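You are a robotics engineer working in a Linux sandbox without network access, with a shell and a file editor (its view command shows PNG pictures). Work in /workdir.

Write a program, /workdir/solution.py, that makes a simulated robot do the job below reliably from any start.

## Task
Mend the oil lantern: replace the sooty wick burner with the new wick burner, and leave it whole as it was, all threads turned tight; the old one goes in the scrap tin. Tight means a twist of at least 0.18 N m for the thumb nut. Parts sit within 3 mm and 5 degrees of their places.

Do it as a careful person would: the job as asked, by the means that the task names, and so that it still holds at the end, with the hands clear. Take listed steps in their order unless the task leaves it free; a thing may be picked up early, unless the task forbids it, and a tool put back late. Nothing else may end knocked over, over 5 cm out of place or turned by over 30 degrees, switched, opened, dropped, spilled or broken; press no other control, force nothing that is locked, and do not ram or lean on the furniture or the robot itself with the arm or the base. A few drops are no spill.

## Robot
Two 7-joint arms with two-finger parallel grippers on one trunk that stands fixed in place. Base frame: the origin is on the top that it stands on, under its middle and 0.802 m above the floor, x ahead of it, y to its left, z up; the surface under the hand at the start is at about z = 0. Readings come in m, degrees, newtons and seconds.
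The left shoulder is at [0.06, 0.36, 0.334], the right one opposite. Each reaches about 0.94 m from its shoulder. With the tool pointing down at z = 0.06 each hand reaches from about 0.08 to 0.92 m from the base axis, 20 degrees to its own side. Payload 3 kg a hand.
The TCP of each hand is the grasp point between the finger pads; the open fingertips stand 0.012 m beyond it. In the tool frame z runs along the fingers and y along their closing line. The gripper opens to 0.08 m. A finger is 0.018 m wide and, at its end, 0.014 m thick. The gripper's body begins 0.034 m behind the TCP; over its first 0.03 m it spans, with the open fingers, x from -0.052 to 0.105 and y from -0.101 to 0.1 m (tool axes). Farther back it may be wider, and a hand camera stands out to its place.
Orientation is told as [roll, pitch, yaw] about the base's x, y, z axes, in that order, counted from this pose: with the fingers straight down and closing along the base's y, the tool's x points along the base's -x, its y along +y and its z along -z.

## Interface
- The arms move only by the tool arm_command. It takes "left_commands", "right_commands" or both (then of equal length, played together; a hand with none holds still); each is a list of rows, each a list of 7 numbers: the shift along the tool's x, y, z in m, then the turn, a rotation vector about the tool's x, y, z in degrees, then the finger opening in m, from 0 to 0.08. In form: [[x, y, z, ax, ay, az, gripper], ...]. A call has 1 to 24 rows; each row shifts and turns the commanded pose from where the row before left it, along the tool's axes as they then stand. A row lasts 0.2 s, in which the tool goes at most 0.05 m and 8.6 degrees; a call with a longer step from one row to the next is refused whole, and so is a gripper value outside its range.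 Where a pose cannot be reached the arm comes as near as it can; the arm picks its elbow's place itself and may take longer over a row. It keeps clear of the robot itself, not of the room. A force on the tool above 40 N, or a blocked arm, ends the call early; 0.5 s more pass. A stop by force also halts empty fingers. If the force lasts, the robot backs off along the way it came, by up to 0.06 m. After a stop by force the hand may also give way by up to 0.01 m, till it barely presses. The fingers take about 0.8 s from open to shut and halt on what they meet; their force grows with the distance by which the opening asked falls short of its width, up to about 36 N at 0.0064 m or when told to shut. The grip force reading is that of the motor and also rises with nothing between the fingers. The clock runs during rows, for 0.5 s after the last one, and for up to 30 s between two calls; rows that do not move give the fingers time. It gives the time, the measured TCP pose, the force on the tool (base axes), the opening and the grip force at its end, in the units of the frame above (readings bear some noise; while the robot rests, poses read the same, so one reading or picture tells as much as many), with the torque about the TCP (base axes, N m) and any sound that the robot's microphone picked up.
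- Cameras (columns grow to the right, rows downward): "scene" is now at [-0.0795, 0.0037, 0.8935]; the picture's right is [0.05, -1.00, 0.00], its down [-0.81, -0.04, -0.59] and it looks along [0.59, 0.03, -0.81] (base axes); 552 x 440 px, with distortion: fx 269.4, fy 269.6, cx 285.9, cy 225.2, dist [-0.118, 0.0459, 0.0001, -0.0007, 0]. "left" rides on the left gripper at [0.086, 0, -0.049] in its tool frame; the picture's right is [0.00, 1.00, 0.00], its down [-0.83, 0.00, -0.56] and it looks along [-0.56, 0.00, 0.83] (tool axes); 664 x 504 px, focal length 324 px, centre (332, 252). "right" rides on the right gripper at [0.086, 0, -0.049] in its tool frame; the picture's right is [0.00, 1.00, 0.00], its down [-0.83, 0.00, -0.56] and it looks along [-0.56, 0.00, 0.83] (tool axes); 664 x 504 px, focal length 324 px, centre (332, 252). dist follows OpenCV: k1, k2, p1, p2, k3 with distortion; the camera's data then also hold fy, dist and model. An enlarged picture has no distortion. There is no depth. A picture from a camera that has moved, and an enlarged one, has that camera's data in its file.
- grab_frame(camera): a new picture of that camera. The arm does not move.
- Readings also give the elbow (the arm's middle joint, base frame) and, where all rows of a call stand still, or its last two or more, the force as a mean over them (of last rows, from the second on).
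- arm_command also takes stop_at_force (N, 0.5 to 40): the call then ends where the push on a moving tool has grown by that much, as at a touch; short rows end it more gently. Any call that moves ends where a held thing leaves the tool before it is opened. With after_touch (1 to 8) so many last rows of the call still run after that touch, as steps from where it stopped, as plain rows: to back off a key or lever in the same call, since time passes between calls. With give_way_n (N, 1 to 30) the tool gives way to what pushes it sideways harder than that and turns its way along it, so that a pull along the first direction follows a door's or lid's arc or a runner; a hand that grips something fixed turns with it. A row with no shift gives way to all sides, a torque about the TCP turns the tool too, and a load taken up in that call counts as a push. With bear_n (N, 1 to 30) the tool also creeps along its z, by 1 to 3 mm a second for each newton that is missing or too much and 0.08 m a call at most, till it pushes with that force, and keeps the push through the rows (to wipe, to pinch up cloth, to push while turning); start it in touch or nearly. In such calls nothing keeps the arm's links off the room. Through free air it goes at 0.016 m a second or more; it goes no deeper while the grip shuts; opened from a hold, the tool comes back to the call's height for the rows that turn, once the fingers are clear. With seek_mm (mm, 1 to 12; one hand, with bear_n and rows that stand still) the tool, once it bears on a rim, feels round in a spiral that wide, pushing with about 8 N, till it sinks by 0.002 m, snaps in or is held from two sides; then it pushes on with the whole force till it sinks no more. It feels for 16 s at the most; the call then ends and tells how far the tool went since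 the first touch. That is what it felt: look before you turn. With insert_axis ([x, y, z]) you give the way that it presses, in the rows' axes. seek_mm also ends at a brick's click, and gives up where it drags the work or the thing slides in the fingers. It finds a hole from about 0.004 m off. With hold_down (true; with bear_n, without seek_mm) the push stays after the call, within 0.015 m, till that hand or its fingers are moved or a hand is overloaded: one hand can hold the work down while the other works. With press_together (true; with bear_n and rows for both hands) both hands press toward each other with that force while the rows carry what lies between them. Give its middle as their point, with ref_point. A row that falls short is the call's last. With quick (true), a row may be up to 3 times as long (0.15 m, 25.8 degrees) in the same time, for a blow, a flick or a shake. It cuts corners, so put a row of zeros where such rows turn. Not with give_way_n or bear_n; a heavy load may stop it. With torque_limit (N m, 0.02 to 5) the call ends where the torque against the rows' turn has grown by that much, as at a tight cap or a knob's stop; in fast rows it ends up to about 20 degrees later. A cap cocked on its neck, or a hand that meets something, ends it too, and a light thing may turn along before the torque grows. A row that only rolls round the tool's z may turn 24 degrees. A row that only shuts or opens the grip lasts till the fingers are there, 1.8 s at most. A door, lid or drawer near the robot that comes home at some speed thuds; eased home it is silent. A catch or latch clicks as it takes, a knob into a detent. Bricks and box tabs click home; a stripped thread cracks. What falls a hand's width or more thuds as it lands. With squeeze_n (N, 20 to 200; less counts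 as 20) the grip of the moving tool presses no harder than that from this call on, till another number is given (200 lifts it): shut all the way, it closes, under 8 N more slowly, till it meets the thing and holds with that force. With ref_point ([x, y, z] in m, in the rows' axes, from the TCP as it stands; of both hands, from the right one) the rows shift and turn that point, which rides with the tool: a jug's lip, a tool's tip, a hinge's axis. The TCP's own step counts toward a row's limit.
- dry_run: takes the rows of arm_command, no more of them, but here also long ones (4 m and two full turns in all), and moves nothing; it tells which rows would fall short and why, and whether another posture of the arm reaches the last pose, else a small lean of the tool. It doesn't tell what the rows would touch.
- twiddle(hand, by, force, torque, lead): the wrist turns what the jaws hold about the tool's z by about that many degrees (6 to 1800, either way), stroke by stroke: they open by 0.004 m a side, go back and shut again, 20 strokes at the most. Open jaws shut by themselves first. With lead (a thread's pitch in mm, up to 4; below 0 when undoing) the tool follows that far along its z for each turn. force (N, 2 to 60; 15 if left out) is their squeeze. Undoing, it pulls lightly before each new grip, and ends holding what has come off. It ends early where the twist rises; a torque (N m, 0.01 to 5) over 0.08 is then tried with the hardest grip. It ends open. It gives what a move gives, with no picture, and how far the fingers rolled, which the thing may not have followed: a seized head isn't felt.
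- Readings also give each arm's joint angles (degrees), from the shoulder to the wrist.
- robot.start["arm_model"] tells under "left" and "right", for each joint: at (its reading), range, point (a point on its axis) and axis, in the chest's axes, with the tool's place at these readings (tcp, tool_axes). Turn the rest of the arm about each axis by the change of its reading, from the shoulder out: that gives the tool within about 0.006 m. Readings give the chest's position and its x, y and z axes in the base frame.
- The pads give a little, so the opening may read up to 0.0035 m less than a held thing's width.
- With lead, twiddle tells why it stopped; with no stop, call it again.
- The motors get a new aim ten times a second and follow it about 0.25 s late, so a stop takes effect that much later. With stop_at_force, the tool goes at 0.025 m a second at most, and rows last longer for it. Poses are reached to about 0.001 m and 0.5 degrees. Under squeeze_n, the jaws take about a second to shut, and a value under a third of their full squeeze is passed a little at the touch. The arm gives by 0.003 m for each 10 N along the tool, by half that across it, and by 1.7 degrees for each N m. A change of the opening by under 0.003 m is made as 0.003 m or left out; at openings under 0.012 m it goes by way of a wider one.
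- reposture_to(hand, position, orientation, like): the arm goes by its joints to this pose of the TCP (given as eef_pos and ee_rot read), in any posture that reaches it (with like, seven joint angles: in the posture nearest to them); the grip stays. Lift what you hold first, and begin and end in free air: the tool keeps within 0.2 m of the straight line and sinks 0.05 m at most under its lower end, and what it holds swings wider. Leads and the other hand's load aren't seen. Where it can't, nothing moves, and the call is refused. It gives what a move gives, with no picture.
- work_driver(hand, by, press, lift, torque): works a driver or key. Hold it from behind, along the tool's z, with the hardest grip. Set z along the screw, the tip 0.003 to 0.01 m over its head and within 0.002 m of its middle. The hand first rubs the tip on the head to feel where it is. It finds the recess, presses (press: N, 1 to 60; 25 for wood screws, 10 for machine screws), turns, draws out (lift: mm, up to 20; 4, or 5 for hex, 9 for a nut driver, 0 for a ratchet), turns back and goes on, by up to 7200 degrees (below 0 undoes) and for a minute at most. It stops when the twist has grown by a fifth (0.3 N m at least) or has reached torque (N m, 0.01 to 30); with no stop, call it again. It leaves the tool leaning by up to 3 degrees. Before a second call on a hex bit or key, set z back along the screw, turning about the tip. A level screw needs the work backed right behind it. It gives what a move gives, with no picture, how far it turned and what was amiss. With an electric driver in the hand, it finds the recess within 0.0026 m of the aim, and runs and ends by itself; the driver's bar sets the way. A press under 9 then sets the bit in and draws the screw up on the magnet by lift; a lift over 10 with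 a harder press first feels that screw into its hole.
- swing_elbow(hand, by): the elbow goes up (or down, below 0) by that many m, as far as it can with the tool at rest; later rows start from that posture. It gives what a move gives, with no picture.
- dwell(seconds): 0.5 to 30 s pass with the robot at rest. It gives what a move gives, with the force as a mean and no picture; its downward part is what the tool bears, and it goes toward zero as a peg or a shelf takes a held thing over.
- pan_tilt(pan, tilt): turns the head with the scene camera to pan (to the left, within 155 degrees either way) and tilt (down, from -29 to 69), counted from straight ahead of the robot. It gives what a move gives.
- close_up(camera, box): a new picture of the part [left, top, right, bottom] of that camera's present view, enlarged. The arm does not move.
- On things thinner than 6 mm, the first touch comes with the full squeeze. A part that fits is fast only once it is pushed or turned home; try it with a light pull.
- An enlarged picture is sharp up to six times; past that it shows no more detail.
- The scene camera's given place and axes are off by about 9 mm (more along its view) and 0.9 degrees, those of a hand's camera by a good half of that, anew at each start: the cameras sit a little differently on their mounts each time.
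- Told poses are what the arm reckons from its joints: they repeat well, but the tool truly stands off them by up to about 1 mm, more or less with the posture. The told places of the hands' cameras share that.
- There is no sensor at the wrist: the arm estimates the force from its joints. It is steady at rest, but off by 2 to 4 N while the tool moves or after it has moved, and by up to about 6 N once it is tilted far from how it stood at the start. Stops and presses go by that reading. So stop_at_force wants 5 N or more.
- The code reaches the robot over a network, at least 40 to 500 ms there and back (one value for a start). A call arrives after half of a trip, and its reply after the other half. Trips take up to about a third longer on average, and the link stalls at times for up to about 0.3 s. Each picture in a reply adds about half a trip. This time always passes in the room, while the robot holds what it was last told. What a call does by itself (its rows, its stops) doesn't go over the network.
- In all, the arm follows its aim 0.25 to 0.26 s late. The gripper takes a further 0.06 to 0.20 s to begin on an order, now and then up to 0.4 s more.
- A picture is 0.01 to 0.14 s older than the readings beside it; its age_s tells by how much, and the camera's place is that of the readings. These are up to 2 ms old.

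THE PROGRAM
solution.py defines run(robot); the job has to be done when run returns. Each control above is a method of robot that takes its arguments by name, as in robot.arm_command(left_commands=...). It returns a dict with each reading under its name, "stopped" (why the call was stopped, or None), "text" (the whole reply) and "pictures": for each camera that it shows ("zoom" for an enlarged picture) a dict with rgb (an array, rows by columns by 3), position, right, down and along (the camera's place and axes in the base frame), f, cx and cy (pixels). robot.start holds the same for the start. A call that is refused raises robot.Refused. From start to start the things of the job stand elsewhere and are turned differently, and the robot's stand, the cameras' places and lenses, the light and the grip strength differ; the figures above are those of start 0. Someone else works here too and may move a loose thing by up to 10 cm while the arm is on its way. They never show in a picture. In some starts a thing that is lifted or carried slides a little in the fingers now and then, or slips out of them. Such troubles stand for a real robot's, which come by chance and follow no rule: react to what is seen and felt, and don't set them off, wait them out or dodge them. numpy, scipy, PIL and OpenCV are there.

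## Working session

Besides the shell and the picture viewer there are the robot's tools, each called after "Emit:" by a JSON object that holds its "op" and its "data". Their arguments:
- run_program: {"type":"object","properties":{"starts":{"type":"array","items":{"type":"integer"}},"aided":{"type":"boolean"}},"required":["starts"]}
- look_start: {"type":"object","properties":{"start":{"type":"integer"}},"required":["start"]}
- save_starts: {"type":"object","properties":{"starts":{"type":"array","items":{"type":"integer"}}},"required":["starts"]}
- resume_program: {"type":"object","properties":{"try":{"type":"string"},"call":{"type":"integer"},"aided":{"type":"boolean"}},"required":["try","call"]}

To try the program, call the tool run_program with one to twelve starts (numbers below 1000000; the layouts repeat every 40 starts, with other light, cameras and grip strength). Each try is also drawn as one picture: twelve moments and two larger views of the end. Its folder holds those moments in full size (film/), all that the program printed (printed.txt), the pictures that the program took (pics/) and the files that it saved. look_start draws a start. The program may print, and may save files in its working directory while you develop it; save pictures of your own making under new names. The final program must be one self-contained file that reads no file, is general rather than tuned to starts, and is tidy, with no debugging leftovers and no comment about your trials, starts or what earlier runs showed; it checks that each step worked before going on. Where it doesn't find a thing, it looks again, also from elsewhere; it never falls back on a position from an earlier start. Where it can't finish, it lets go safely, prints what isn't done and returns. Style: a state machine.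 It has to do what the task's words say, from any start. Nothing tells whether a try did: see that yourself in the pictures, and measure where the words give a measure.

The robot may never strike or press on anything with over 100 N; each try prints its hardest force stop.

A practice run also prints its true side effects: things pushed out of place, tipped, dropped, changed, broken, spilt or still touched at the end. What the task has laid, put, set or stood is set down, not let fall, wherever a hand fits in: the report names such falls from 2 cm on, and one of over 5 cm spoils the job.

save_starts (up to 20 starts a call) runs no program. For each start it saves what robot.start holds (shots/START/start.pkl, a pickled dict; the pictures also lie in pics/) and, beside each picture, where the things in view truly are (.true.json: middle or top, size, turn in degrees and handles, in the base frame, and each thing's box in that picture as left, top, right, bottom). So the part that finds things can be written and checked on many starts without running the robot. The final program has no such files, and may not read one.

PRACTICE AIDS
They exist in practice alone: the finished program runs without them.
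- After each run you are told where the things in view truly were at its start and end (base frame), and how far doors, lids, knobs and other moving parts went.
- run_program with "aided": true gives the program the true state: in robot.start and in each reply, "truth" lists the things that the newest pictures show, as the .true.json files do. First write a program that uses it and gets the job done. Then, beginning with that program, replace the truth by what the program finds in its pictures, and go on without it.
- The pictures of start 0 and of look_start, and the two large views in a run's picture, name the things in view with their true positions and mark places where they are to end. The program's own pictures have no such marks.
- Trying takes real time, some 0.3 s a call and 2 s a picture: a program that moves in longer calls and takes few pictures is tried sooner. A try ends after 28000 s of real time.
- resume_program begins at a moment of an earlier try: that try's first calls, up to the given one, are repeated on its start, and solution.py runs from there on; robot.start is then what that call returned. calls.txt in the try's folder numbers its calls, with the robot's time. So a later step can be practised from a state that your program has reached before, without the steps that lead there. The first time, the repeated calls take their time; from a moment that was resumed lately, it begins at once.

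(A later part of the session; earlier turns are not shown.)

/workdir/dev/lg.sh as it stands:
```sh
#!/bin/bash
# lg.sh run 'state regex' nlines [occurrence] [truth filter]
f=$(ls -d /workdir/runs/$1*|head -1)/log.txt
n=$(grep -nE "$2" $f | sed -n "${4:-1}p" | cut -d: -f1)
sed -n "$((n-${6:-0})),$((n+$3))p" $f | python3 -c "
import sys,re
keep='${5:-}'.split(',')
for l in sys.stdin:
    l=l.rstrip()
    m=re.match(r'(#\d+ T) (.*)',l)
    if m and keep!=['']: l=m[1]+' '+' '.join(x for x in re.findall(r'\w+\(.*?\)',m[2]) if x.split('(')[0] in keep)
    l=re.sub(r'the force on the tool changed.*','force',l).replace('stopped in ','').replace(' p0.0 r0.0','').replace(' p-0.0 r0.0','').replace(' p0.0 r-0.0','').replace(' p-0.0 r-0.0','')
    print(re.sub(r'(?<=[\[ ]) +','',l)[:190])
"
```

Emit:
{"op": "run_program", "data": {"starts": [60,63,65,67,70,73,76,78], "aided": true}}

```text
start 60: the program ran to its end; ended at 1516 s after 765 calls; force stops 0; side effects: none; picture: runs/047_start60/film.png
truly, at the start (base frame, m): lantern base middle [0.621, -0.141, 0.088], turned 83.0 degrees; new wick burner middle [0.746, -0.181, 0.033], turned -141.0 degrees; glass chimney middle [0.621, -0.141, 0.1], turned 83.0 degrees; lantern hood middle [0.621, -0.141, 0.17], turned 83.0 degrees; thumb nut middle [0.615, -0.192, 0.163], turned 83.0 degrees; thumb nut middle [0.627, -0.089, 0.163], turned 83.0 degrees; sooty wick burner middle [0.621, -0.141, 0.073], turned 83.0 degrees; scrap tin top [0.656, 0.158, 0.014], turned 90.0 degrees; lantern leaflet middle [0.314, -0.137, 0.133], turned 87.0 degrees; scrap tin middle [0.656, 0.158, 0.025], turned 90.0 degrees; tea towel middle [0.302, -0.529, 0.023], its own corners [[0.409, -0.539, 0.003], [0.346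, -0.436, 0.004], [0.346, -0.5, 0.061], [0.174, -0.684, 0.008]], 23% lying open; grey work board middle [0.64, -0.172, 0.01], turned 90.0 degrees
truly, at the end (base frame, m): lantern base middle [0.616, -0.138, 0.088], turned 85.0 degrees; new wick burner middle [0.616, -0.139, 0.073], turned -86.0 degrees; glass chimney middle [0.616, -0.138, 0.1], turned 84.0 degrees; lantern hood middle [0.615, -0.139, 0.17], turned 85.0 degrees; thumb nut middle [0.611, -0.19, 0.163], turned -31.0 degrees; thumb nut middle [0.621, -0.087, 0.163], turned 96.0 degrees; sooty wick burner middle [0.659, 0.162, 0.037], turned 31.0 degrees; scrap tin top [0.656, 0.158, 0.014], turned 90.0 degrees; lantern leaflet middle [0.314, -0.137, 0.133], turned 87.0 degrees
TAKE_OFF: the chimney slipped out of the fingers
TAKE_OFF: the sooty burner slipped out of the fingers
FIT: the chimney slipped out of the fingers
The lantern is mended.

start 63: the program ran to its end; ended at 1465 s after 777 calls; force stops 0; side effects: none; picture: runs/047_start63/film.png
truly, at the start (base frame, m): lantern base middle [0.576, -0.031, 0.088], turned 91.0 degrees; new wick burner middle [0.751, -0.352, 0.033], turned 56.0 degrees; glass chimney middle [0.576, -0.031, 0.1], turned 91.0 degrees; lantern hood middle [0.576, -0.031, 0.17], turned 91.0 degrees; thumb nut middle [0.577, -0.083, 0.163], turned 91.0 degrees; thumb nut middle [0.575, 0.021, 0.163], turned 91.0 degrees; sooty wick burner middle [0.576, -0.031, 0.073], turned 91.0 degrees; scrap tin top [0.645, 0.199, 0.014], turned 90.0 degrees; scrap tin middle [0.645, 0.199, 0.025], turned 90.0 degrees; grey work board middle [0.631, -0.131, 0.01], turned 90.0 degrees
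truly, at the end (base frame, m): lantern base middle [0.571, -0.032, 0.088], turned 87.0 degrees; new wick burner middle [0.57, -0.032, 0.073], turned 146.0 degrees; glass chimney middle [0.57, -0.031, 0.1], turned 86.0 degrees; lantern hood middle [0.57, -0.032, 0.17], turned 87.0 degrees; thumb nut middle [0.568, -0.084, 0.163], turned 149.0 degrees; thumb nut middle [0.573, 0.02, 0.163], turned 146.0 degrees; sooty wick burner middle [0.651, 0.206, 0.037], turned 35.0 degrees; scrap tin top [0.645, 0.199, 0.014], turned 90.0 degrees; lantern leaflet middle [0.292, -0.189, 0.133], turned 80.0 degrees
TAKE_OFF: the chimney slipped out of the fingers
TAKE_OFF: the sooty burner slipped out of the fingers
FIT: the chimney slipped out of the fingers
PICK_UP: the hood has been moved
The lantern is mended.

start 65: the program ran to its end; ended at 1439 s after 806 calls; force stops 0; side effects: none; picture: runs/047_start65/film.png
truly, at the start (base frame, m): lantern base middle [0.73, -0.161, 0.088], turned 61.0 degrees; new wick burner middle [0.606, -0.161, 0.033], turned 168.0 degrees; glass chimney middle [0.73, -0.161, 0.1], turned 61.0 degrees; lantern hood middle [0.73, -0.161, 0.17], turned 61.0 degrees; thumb nut middle [0.705, -0.207, 0.163], turned 61.0 degrees; thumb nut middle [0.755, -0.116, 0.163], turned 61.0 degrees; sooty wick burner middle [0.73, -0.161, 0.073], turned 61.0 degrees; scrap tin top [0.642, 0.228, 0.014], turned 90.0 degrees; lantern leaflet middle [0.314, -0.171, 0.133], turned 86.0 degrees; scrap tin middle [0.642, 0.228, 0.025], turned 90.0 degrees
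truly, at the end (base frame, m): lantern base middle [0.728, -0.159, 0.088], turned 58.0 degrees; new wick burner middle [0.728, -0.159, 0.073], turned 172.0 degrees; glass chimney middle [0.729, -0.159, 0.1], turned 58.0 degrees; lantern hood middle [0.728, -0.159, 0.17], turned 59.0 degrees; thumb nut middle [0.701, -0.203, 0.163], turned 121.0 degrees; thumb nut middle [0.756, -0.115, 0.163], turned 120.0 degrees; sooty wick burner middle [0.649, 0.233, 0.037], turned 35.0 degrees; scrap tin top [0.642, 0.228, 0.014], turned 90.0 degrees; lantern leaflet middle [0.314, -0.171, 0.133], turned 86.0 degrees
TAKE_OFF: the chimney slipped out of the fingers
FIT: the new burner slipped out of the fingers
FIT: the chimney slipped out of the fingers
The lantern is mended.

start 67: the program ran to its end; ended at 2099 s after 907 calls; force stops 0; side effects: none; picture: runs/047_start67/film.png
truly, at the start (base frame, m): lantern base middle [0.537, -0.085, 0.088], turned 50.0 degrees; new wick burner middle [0.642, -0.42, 0.033], turned 125.0 degrees; glass chimney middle [0.537, -0.085, 0.1], turned 50.0 degrees; lantern hood middle [0.537, -0.085, 0.17], turned 50.0 degrees; thumb nut middle [0.504, -0.125, 0.163], turned 50.0 degrees; thumb nut middle [0.57, -0.045, 0.163], turned 50.0 degrees; sooty wick burner middle [0.537, -0.085, 0.073], turned 50.0 degrees; scrap tin top [0.593, 0.168, 0.014], turned 90.0 degrees; scrap tin middle [0.593, 0.168, 0.025], turned 90.0 degrees; lantern leaflet middle [0.27, -0.117, 0.133], turned 90.0 degrees; grey work board middle [0.581, -0.162, 0.01], turned 90.0 degrees
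truly, at the end (base frame, m): lantern base middle [0.538, -0.08, 0.088], turned 50.0 degrees; new wick burner middle [0.537, -0.08, 0.073], turned 102.0 degrees; glass chimney middle [0.538, -0.08, 0.1], turned -122.0 degrees; lantern hood middle [0.538, -0.08, 0.17], turned 51.0 degrees; thumb nut middle [0.504, -0.12, 0.163], turned 120.0 degrees; thumb nut middle [0.571, -0.04, 0.163], turned -70.0 degrees; sooty wick burner middle [0.594, 0.169, 0.037], turned 35.0 degrees; scrap tin top [0.594, 0.168, 0.014], turned 90.0 degrees; lantern leaflet middle [0.27, -0.117, 0.133], turned 90.0 degrees
TAKE_OFF: the chimney slipped out of the fingers
FIT: the new burner slipped out of the fingers
FIT: the chimney slipped out of the fingers
The lantern is mended.

start 70: the program ran to its end; ended at 924 s after 386 calls; force stops 0; side effects: none; picture: runs/047_start70/film.png
truly, at the start (base frame, m): lantern base middle [0.7, -0.098, 0.088], turned 54.0 degrees; new wick burner middle [0.713, -0.38, 0.033], turned 47.0 degrees; glass chimney middle [0.7, -0.098, 0.1], turned 54.0 degrees; lantern hood middle [0.7, -0.098, 0.17], turned 54.0 degrees; thumb nut middle [0.669, -0.139, 0.163], turned 54.0 degrees; thumb nut middle [0.73, -0.056, 0.163], turned 54.0 degrees; sooty wick burner middle [0.7, -0.098, 0.073], turned 54.0 degrees; scrap tin top [0.654, 0.221, 0.014], turned 90.0 degrees; scrap tin middle [0.654, 0.221, 0.025], turned 90.0 degrees; grey work board middle [0.639, -0.109, 0.01], turned 90.0 degrees
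truly, at the end (base frame, m): lantern base middle [0.698, -0.097, 0.088], turned 54.0 degrees; new wick burner middle [0.713, -0.38, 0.033], turned 48.0 degrees; glass chimney middle [0.698, -0.096, 0.1], turned 54.0 degrees; lantern hood middle [0.619, -0.308, 0.029], turned -175.0 degrees; thumb nut middle [0.764, -0.28, 0.018], turned -116.0 degrees; thumb nut middle [0.635, -0.391, 0.018], turned 50.0 degrees; sooty wick burner middle [0.698, -0.096, 0.073], turned 54.0 degrees; scrap tin top [0.654, 0.221, 0.014], turned 90.0 degrees
PARK: something is in the way of the hood
PARK: something is in the way of the hood
PARK: something is in the way of the hood
PARK: something is in the way of the hood
PARK: something is in the way of the hood
PARK: something is in the way of the hood
PARK: something is in the way of the hood
PARK: something is in the way of the hood
PARK: something is in the way of the hood
PARK: something is in the way of the hood
PARK: the hand was stopped on its way
PARK: something is in the way of the hood
PARK: the hand was stopped on its way
PARK: something is in the way of the hood
PARK: something is in the way of the hood
PARK: the hand was stopped on its way
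Not done: park the hood.
Not done: park the chimney.
Not done: scrap the sooty burner.
Not done: fit the new burner.
Not done: fit the chimney.
Not done: fit the hood.
Not done: fit the first thumb nut.
Not done: fit the second thumb nut.
WITHDRAW: the hand was stopped on its way
WITHDRAW: the hand was stopped on its way
WITHDRAW: the hand was stopped on its way
WITHDRAW: the hand was stopped on its way
WITHDRAW: the hand was stopped on its way
WITHDRAW: the hand was stopped on its way
WITHDRAW: the hand was stopped on its way
WITHDRAW: the hand was stopped on its way
WITHDRAW: the hood slipped out of the fingers

start 73: the program ran to its end; ended at 1989 s after 606 calls; force stops 0; side effects: lantern glass broken; picture: runs/047_start73/film.png
truly, at the start (base frame, m): lantern base middle [0.588, -0.058, 0.088], turned 114.0 degrees; new wick burner middle [0.675, -0.228, 0.033], turned 34.0 degrees; glass chimney middle [0.588, -0.058, 0.1], turned 114.0 degrees; lantern hood middle [0.588, -0.058, 0.17], turned 114.0 degrees; thumb nut middle [0.609, -0.105, 0.163], turned 114.0 degrees; thumb nut middle [0.567, -0.01, 0.163], turned 114.0 degrees; sooty wick burner middle [0.588, -0.058, 0.073], turned 114.0 degrees; scrap tin top [0.648, 0.193, 0.014], turned 91.0 degrees; scrap tin middle [0.648, 0.193, 0.025], turned 91.0 degrees; grey work board middle [0.637, -0.137, 0.01], turned 91.0 degrees; lantern leaflet middle [0.291, -0.101, 0.133], turned 97.0 degrees
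truly, at the end (base frame, m): lantern base middle [0.579, -0.058, 0.088], turned 119.0 degrees; new wick burner middle [0.58, -0.057, 0.073], turned 109.0 degrees; glass chimney middle [18.456, 6.654, -60.851], turned 23.0 degrees; lantern hood middle [0.636, -0.439, 0.029], turned 82.0 degrees; thumb nut middle [0.763, -0.148, 0.018], turned 71.0 degrees; thumb nut middle [0.754, -0.228, 0.018], turned 66.0 degrees; sooty wick burner middle [0.654, 0.197, 0.037], turned 36.0 degrees; scrap tin top [0.648, 0.193, 0.014], turned 91.0 degrees; lantern leaflet middle [0.291, -0.101, 0.133], turned 97.0 degrees
TAKE_OFF: the sooty burner slipped out of the fingers
FIT: the new burner slipped out of the fingers
FIT: the chimney slipped out of the fingers
SHOVE: there is no room to get at the chimney
HUNT: cannot find the chimney
SHOVE: there is no room to get at the chimney
SHOVE: there is no room to get at the chimney
HUNT: cannot find the chimney
SHOVE: there is no room to get at the chimney
SHOVE: there is no room to get at the chimney
HUNT: cannot find the chimney
SHOVE: there is no room to get at the chimney
SHOVE: there is no room to get at the chimney
HUNT: cannot find the chimney
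SHOVE: there is no room to get at the chimney
SHOVE: there is no room to get at the chimney
HUNT: cannot find the chimney
SHOVE: there is no room to get at the chimney
Not done: fit the chimney.
Not done: fit the hood.
Not done: fit the first thumb nut.
Not done: fit the second thumb nut.

start 76: the program ran to its end; ended at 1602 s after 728 calls; force stops 0; side effects: none; picture: runs/047_start76/film.png
truly, at the start (base frame, m): lantern base middle [0.566, -0.079, 0.088], turned 111.0 degrees; new wick burner middle [0.705, -0.384, 0.033], turned -111.0 degrees; glass chimney middle [0.566, -0.079, 0.1], turned 111.0 degrees; lantern hood middle [0.566, -0.079, 0.17], turned 111.0 degrees; thumb nut middle [0.584, -0.128, 0.163], turned 111.0 degrees; thumb nut middle [0.547, -0.031, 0.163], turned 111.0 degrees; sooty wick burner middle [0.566, -0.079, 0.073], turned 111.0 degrees; scrap tin top [0.603, 0.168, 0.014], turned 90.0 degrees; grey work board middle [0.588, -0.162, 0.01], turned 90.0 degrees; scrap tin middle [0.603, 0.168, 0.025], turned 90.0 degrees
truly, at the end (base frame, m): lantern base middle [0.561, -0.07, 0.088], turned 116.0 degrees; new wick burner middle [0.561, -0.071, 0.073], turned 5.0 degrees; glass chimney middle [0.56, -0.071, 0.1], turned -85.0 degrees; lantern hood middle [0.561, -0.071, 0.17], turned 116.0 degrees; thumb nut middle [0.584, -0.117, 0.163], turned -163.0 degrees; thumb nut middle [0.538, -0.024, 0.163], turned 11.0 degrees; sooty wick burner middle [0.604, 0.169, 0.037], turned 36.0 degrees; scrap tin top [0.603, 0.168, 0.014], turned 90.0 degrees; lantern leaflet middle [0.275, -0.104, 0.133], turned 92.0 degrees
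TAKE_OFF: the chimney slipped out of the fingers
TAKE_OFF: the sooty burner slipped out of the fingers
FIT: the chimney slipped out of the fingers
The lantern is mended.

start 78: the program ran to its end; ended at 1548 s after 762 calls; force stops 0; side effects: none; picture: runs/047_start78/film.png
truly, at the start (base frame, m): lantern base middle [0.63, -0.039, 0.088], turned 133.0 degrees; new wick burner middle [0.777, -0.262, 0.033], turned -111.0 degrees; glass chimney middle [0.63, -0.039, 0.1], turned 133.0 degrees; lantern hood middle [0.63, -0.039, 0.17], turned 133.0 degrees; thumb nut middle [0.666, -0.077, 0.163], turned 133.0 degrees; thumb nut middle [0.595, -0.001, 0.163], turned 133.0 degrees; sooty wick burner middle [0.63, -0.039, 0.073], turned 133.0 degrees; scrap tin top [0.65, 0.226, 0.014], turned 91.0 degrees; lantern leaflet middle [0.304, -0.159, 0.133], turned 89.0 degrees; scrap tin middle [0.65, 0.226, 0.025], turned 91.0 degrees; grey work board middle [0.639, -0.104, 0.01], turned 91.0 degrees
truly, at the end (base frame, m): lantern base middle [0.62, -0.037, 0.088], turned 143.0 degrees; new wick burner middle [0.619, -0.037, 0.073], turned -89.0 degrees; glass chimney middle [0.62, -0.037, 0.1], turned 143.0 degrees; lantern hood middle [0.62, -0.037, 0.17], turned 142.0 degrees; thumb nut middle [0.661, -0.069, 0.163], turned -152.0 degrees; thumb nut middle [0.578, -0.006, 0.163], turned 89.0 degrees; sooty wick burner middle [0.659, 0.234, 0.03], turned 92.0 degrees; scrap tin top [0.651, 0.219, 0.014], turned 91.0 degrees; lantern leaflet middle [0.304, -0.159, 0.133], turned 89.0 degrees
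TAKE_OFF: the sooty burner slipped out of the fingers
FIT: the new burner slipped out of the fingers
FIT: the chimney slipped out of the fingers
The lantern is mended.
```

```bash
cd /workdir/dev; ls; wc -l core.py; ./lg.sh 047_start70 '== PARK hood' 40 1 hd 14
```

```text
ch.py
core.py
core_021.py
core_028.py
core_031.py
core_034.py
core_037.py
core_040.py
core_047.py
dims.py
dims2.py
dims3.py
dims4.py
ex.sh
hook.py
inj.py
inj2.py
jt.py
lg.sh
lh.py
mk.sh
mounts.pkl
off.py
ov.py
rc.py
res.py
st.py
st2.py
stop1.py
t1.py
t10.py
t11.py
t12.py
t13.py
t14.py
t15.py
t16.py
t17.py
t18.py
t19.py
t2.py
t20.py
t21.py
t3.py
t4.py
t5.py
t6.py
t7.py
t8.py
t9.py
t_survey.py
tz.py
tz2.py
util.py
vis0.py
x1.py
x2.py
x3.py
x4.py
x5.py
1570 core.py
#224 426s r 8r (633.6,-389.9,59.6) y-2.9 p-0.1 r0.0 e[-0. -0.2 0.3] [0. 0. -0.] F[2.5 -1.6 -1.5] Tz0.09 w35.6/36 J-9,30,5,121,-6,28,4
#225 T hd(698,-96,152 y54)
 [78] see_standing.search [225] (633.9,-390.2,10.0) y0.0 q0.67 0.1s
== NEXT_TASK hood t=426 call 225
#226 428s r 2r (633.6,-390.0,59.8) y-2.9 p-0.1 r0.0 e[0.1 -0.1 -0.1] [0. 0. -0.] F[2.6 -1.6 -1.5] Tz0.1 w51.8/52 J-9,30,5,121,-6,28,4
#227 433s r 21r (633.7,-390.0,227.2) y-2.9 p-0.1 r0.0 e[-0.7 0.1 0. ] [0.1 0. -0. ] F[1.5 -0.7 -0.9] Tz-0.04 w51.8/52 J-10,12,7,120,-2,48,1
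== TAKE_OFF hood t=433 call 227
#228 436s r 12r (697.6,-96.5,227.2) y-35.8 e[-0. 0.2 -1.2] [0.1 -0.3 -0. ] F[1.6 0.3 -1.9] Tz0.04 w51.8/52 J15,31,9,91,-6,58,62
#229 T hd(698,-96,152 y54)
 [79] see_lantern.fit [229] (697.5,-95.5,10.0) y53.8 q0.72 0.1s
#230 440s r 14r (697.5,-95.4,178.7) y-36.2 e[0.5 -0.4 -0.2] [-0. -0.4 -0. ] F[-0.6 -2.1 0.4] Tz0.03 w51.8/52 J15,34,9,93,-6,53,63 stop8
#231 441s r 2r (697.8,-95.6,178.6) y-36.2 p-0.2 r0.0 e[0.5 -0.3 0.4] [-0. 0.2 -0.1] F[-0.4 -2.3 1.4] Tz0.03 w37.0/0 J15,34,9,92,-6,54,62 sque200
#232 444s r 11r (697.7,-95.6,198.6) y-36.2 p-0.2 r0.0 e[0.5 -0.2 0. ] [-0. 0.2 -0.2] F[2.1 -2.4 -1. ] Tz0.03 w37.0/0 J15,33,9,92,-6,56,62 stop10
#233 446s r 7r (697.9,-95.6,218.8) y-36.2 p-0.1 r-0.1 e[-0. 0. 0.5] [-0. 0.1 -0.1] F[2.5 -0.1 -3.1] Tz0.02 w37.0/0 J15,32,9,91,-6,58,62
== PARK hood t=446 call 233
#234 450s r 14r (594.4,-259.5,218.8) y10.6 p0.0 r-0.1 e[-0.7 0.3 -0.8] [-0.4 -0. 0. ] F[1.4 1.4 -1.1] Tz0.13 w37.0/0 J-1,8,12,127,-2,45,2
#235 453s r 11r (594.4,-259.6,82.8) y10.6 p0.0 r-0.1 e[0.2 0.9 -0.3] [0.2 0.1 0. ] F[1.1 -1.2 -0.1] Tz0.06 w37.0/0 J-1,24,11,128,-10,28,7
#236 456s r 11r (594.4,-259.5,51.8) y10.6 p0.0 r-0.1 e[-0. 0.5 0. ] [0.1 0.1 0. ] F[1.5 -0.3 -0.8] Tz0.1 w37.0/0 J-0,29,10,127,-11,25,8 stop8
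#237 457s r 15r (594.4,-259.3,29.4) y10.7 p0.1 r-0.1 e[0.2 0.1 21.4] [0.1 0. 0. ] F[0.9 -2.2 -0.8] Tz0.08 w37.0/0 J-0,29,10,127,-11,25,8 stop5 row 2 : force
#238 458s r 14r (594.4,-259.3,30.0) y10.7 p0.1 r-0.1 e[0.3 0.2 20.8] [0. 0. 0.] F[0.9 -2.3 -0.1] Tz0.06 w37.0/0 J-0,29,10,127,-12,25,8 stop5 row 3 : force
!!!! PARK: something is in the way of the hood
== NEXT_TASK hood t=458 call 238
#239 463s r 21r (594.7,-259.1,218.8) y10.7 p0.1 r-0.1 e[-1.2 -0.4 -0.1] [0. 0. 0.] F[0.2 1. -2.7] Tz-0.09 w37.0/0 J-3,8,14,127,-3,46,2
== PARK hood t=463 call 239
#240 467s r 15r (544.2,-469.1,218.8) y47.2 p0.0 r-0.1 e[-1.1 -0.4 -0.9] [0. -0.3 -0.2] F[0.7 -0.4 -0.6] Tz0.02 w37.0/0 J-16,0,4,137,0,42,-60
#241 470s r 11r (544.2,-469.1,82.8) y47.2 p0.0 r-0.1 e[0.4 -0.4 -0.5] [0. -0.3 -0.1] F[0.2 0.4 -1.2] Tz0.05 w37.0/0 J-16,18,3,138,-2,23,-59
#242 473s r 11r (544.2,-469.0,51.8) y47.2 p0.0 r-0.1 e[-0.1 -0.3 0.1] [0. -0. 0.3] F[1.1 -2.5 -1.4] Tz0.03 w37.0/0 J-16,23,2,137,-2,20,-58 stop8
#243 474s r 15r (544.1,-469.2,29.5) y47.2 p0.0 r0.1 e[0.3 -0. 21.5] [0. -0. 0.1] F[0.5 -1.9 -1.4] Tz0.07 w37.0/0 J-16,23,2,137,-3,20,-58 stop5 row 3 : force
#244 475s r 15r (544.1,-469.1,30.0) y47.2 p0.0 r0.1 e[0.5 -0.2 20.6] [0. -0. -0.1] F[-0.1 -1.2 0. ] Tz0.05 w37.0/0 J-16,23,2,137,-3,20,-58 stop5 row 2 : force
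!!!! PARK: something is in the way of the hood
== NEXT_TASK hood t=475 call 244
#245 480s r 21r (544.6,-469.3,218.8) y47.2 e[-0.7 0.9 -0.4] [0. 0. 0.2] F[0.1 -0.2 -2.5] Tz-0.01 w37.0/0 J-16,0,4,136,0,43,-60
== PARK hood t=480 call 245
#246 484s r 16r (543.5,-314.6,218.7) y129.9 e[0.1 0.1 -0.5] [-0.3 0.1 -0.2] F[1.7 0.8 0. ] Tz0.01 w37.0/0 J-6,-1,11,138,0,42,-124
#247 488s r 16r (542.8,-160.4,218.8) y212.5 p0.0 r-0.1 e[0.9 0.3 0. ] [-0.1 -0.4 0.1] F[1.6 -1.5 -1.7] Tz0.03 w37.0/0 J2,5,20,131,-3,45,-188
#248 491s r 11r (542.8,-160.4,82.8) y212.5 p0.0 r-0.1 e[0.1 0.1 -0.3] [-0.2 0.1 0. ] F[0.3 0. 0.6] Tz0.0 w37.0/0 J5,22,16,132,-13,26,-180
#249 494s r 11r (542.8,-160.4,51.8) y212.5 p0.0 r-0.1 e[-0. 0.1 -0.3] [0.3 0.1 0. ] F[1.6 -2.6 -2.8] Tz0.02 w37.0/0 J6,27,14,131,-16,23,-179 stop8
#250 495s r 15r (542.8,-160.3,29.3) y212.6 p0.1 r-0.1 e[-0.3 0. 21.4] [0.2 0. 0. ] F[0.5 -2.2 1.1] Tz0.08 w37.0/0 J6,27,14,131,-16,23,-179 stop5 row 3 : force
#251 496s r 14r (542.8,-160.3,29.9) y212.6 p0.1 r-0.1 e[-0.2 -0. 20.8] [0.2 0. 0. ] F[2.3 -1.7 -1.1] Tz0.02 w37.0/0 J6,27,14,131,-16,23,-179 stop5 row 3 : force
!!!! PARK: something is in the way of the hood
== NEXT_TASK hood t=496 call 251
#252 501s r 21r (542.6,-160.3,218.8) y212.8 p0.1 r-0.1 e[0.1 0.4 -0.5] [0. 0. 0.] F[-0.4 -0.3 -2.1] Tz-0.03 w37.0/0 J-0,5,23,131,-2,44,-188
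== PARK hood t=501 call 252
#253 505s r 16r (543.4,-99.6,218.6) y123.2 p0.1 r-0.1 e[0.1 0.3 -0.2] [0.1 0. -0. ] F[-0.4 -1. -2.3] Tz-0.1 w37.0/0 J9,9,19,126,-4,46,-92
#254 509s r 16r (544.2,-39.2,218.8) y33.5 p0.0 r-0.1 e[-0.1 -0.6 0. ] [0.1 0.2 -0. ] F[2.1 -2.4 -2.5] Tz-0.04 w37.0/0 J21,14,13,119,-4,48,3
#255 512s r 11r (544.1,-39.2,82.8) y33.5 p0.0 r-0.1 e[0.8 -0.3 0.1] [-0.2 0.1 -0. ] F[-0.1 -0.3 -0.9] Tz0.13 w37.0/0 J23,29,10,120,-9,32,7
#256 515s r 11r (544.1,-39.2,51.8) y33.5 p0.0 r-0.1 e[0.2 -0.1 -0. ] [-0.2 0.1 -0. ] F[0.3 -0.1 -1.4] Tz-0.08 w37.0/0 J24,33,9,119,-10,29,7 stop8
#257 516s r 15r (544.2,-39.3,29.4) y33.4 p0.1 r-0.1 e[0.2 0.2 21.1] [-0.1 0. -0. ] F[0.4 -1.6 0.1] Tz-0.04 w37.0/0 J24,33,9,119,-10,29,7 stop5 row 3 : force
#258 517s r 14r (544.2,-39.3,29.7) y33.4 p0.1 r-0.1 e[0.3 0.3 20.8] [-0.1 0. -0. ] F[0.1 -1.6 -0.6] Tz-0.07 w37.0/0 J24,33,9,119,-10,29,8 stop5 row 3 : force
!!!! PARK: something is in the way of the hood
== NEXT_TASK hood t=517 call 258
#259 522s r 21r (544.5,-39.0,218.8) y33.3 p0.1 r-0.1 e[-0.4 -0.7 0.2] [0. 0. 0.] F[-0.7 -0.2 -1.7] Tz-0.07 w37.0/0 J21,14,13,119,-4,48,3
== PARK hood t=522 call 259
#260 526s r 16r (614.0,-260.0,218.8) y-28.8 p0.1 r-0.1 e[-0.9 -0.5 -0.5] [0.1 -0.1 0.3] F[1.2 -2.1 -2.8] Tz0.0 w37.0/0 J11,10,-1,123,0,46,39
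#261 530s r 16r (683.8,-480.7,218.8) y-90.9 p-0.0 r-0.1 e[0. 0.4 0.3] [-0. 0.1 0.2] F[0.3 -2.8 -0.2] Tz-0.02 w37.0/0 J2,22,-15,106,7,52,75
```

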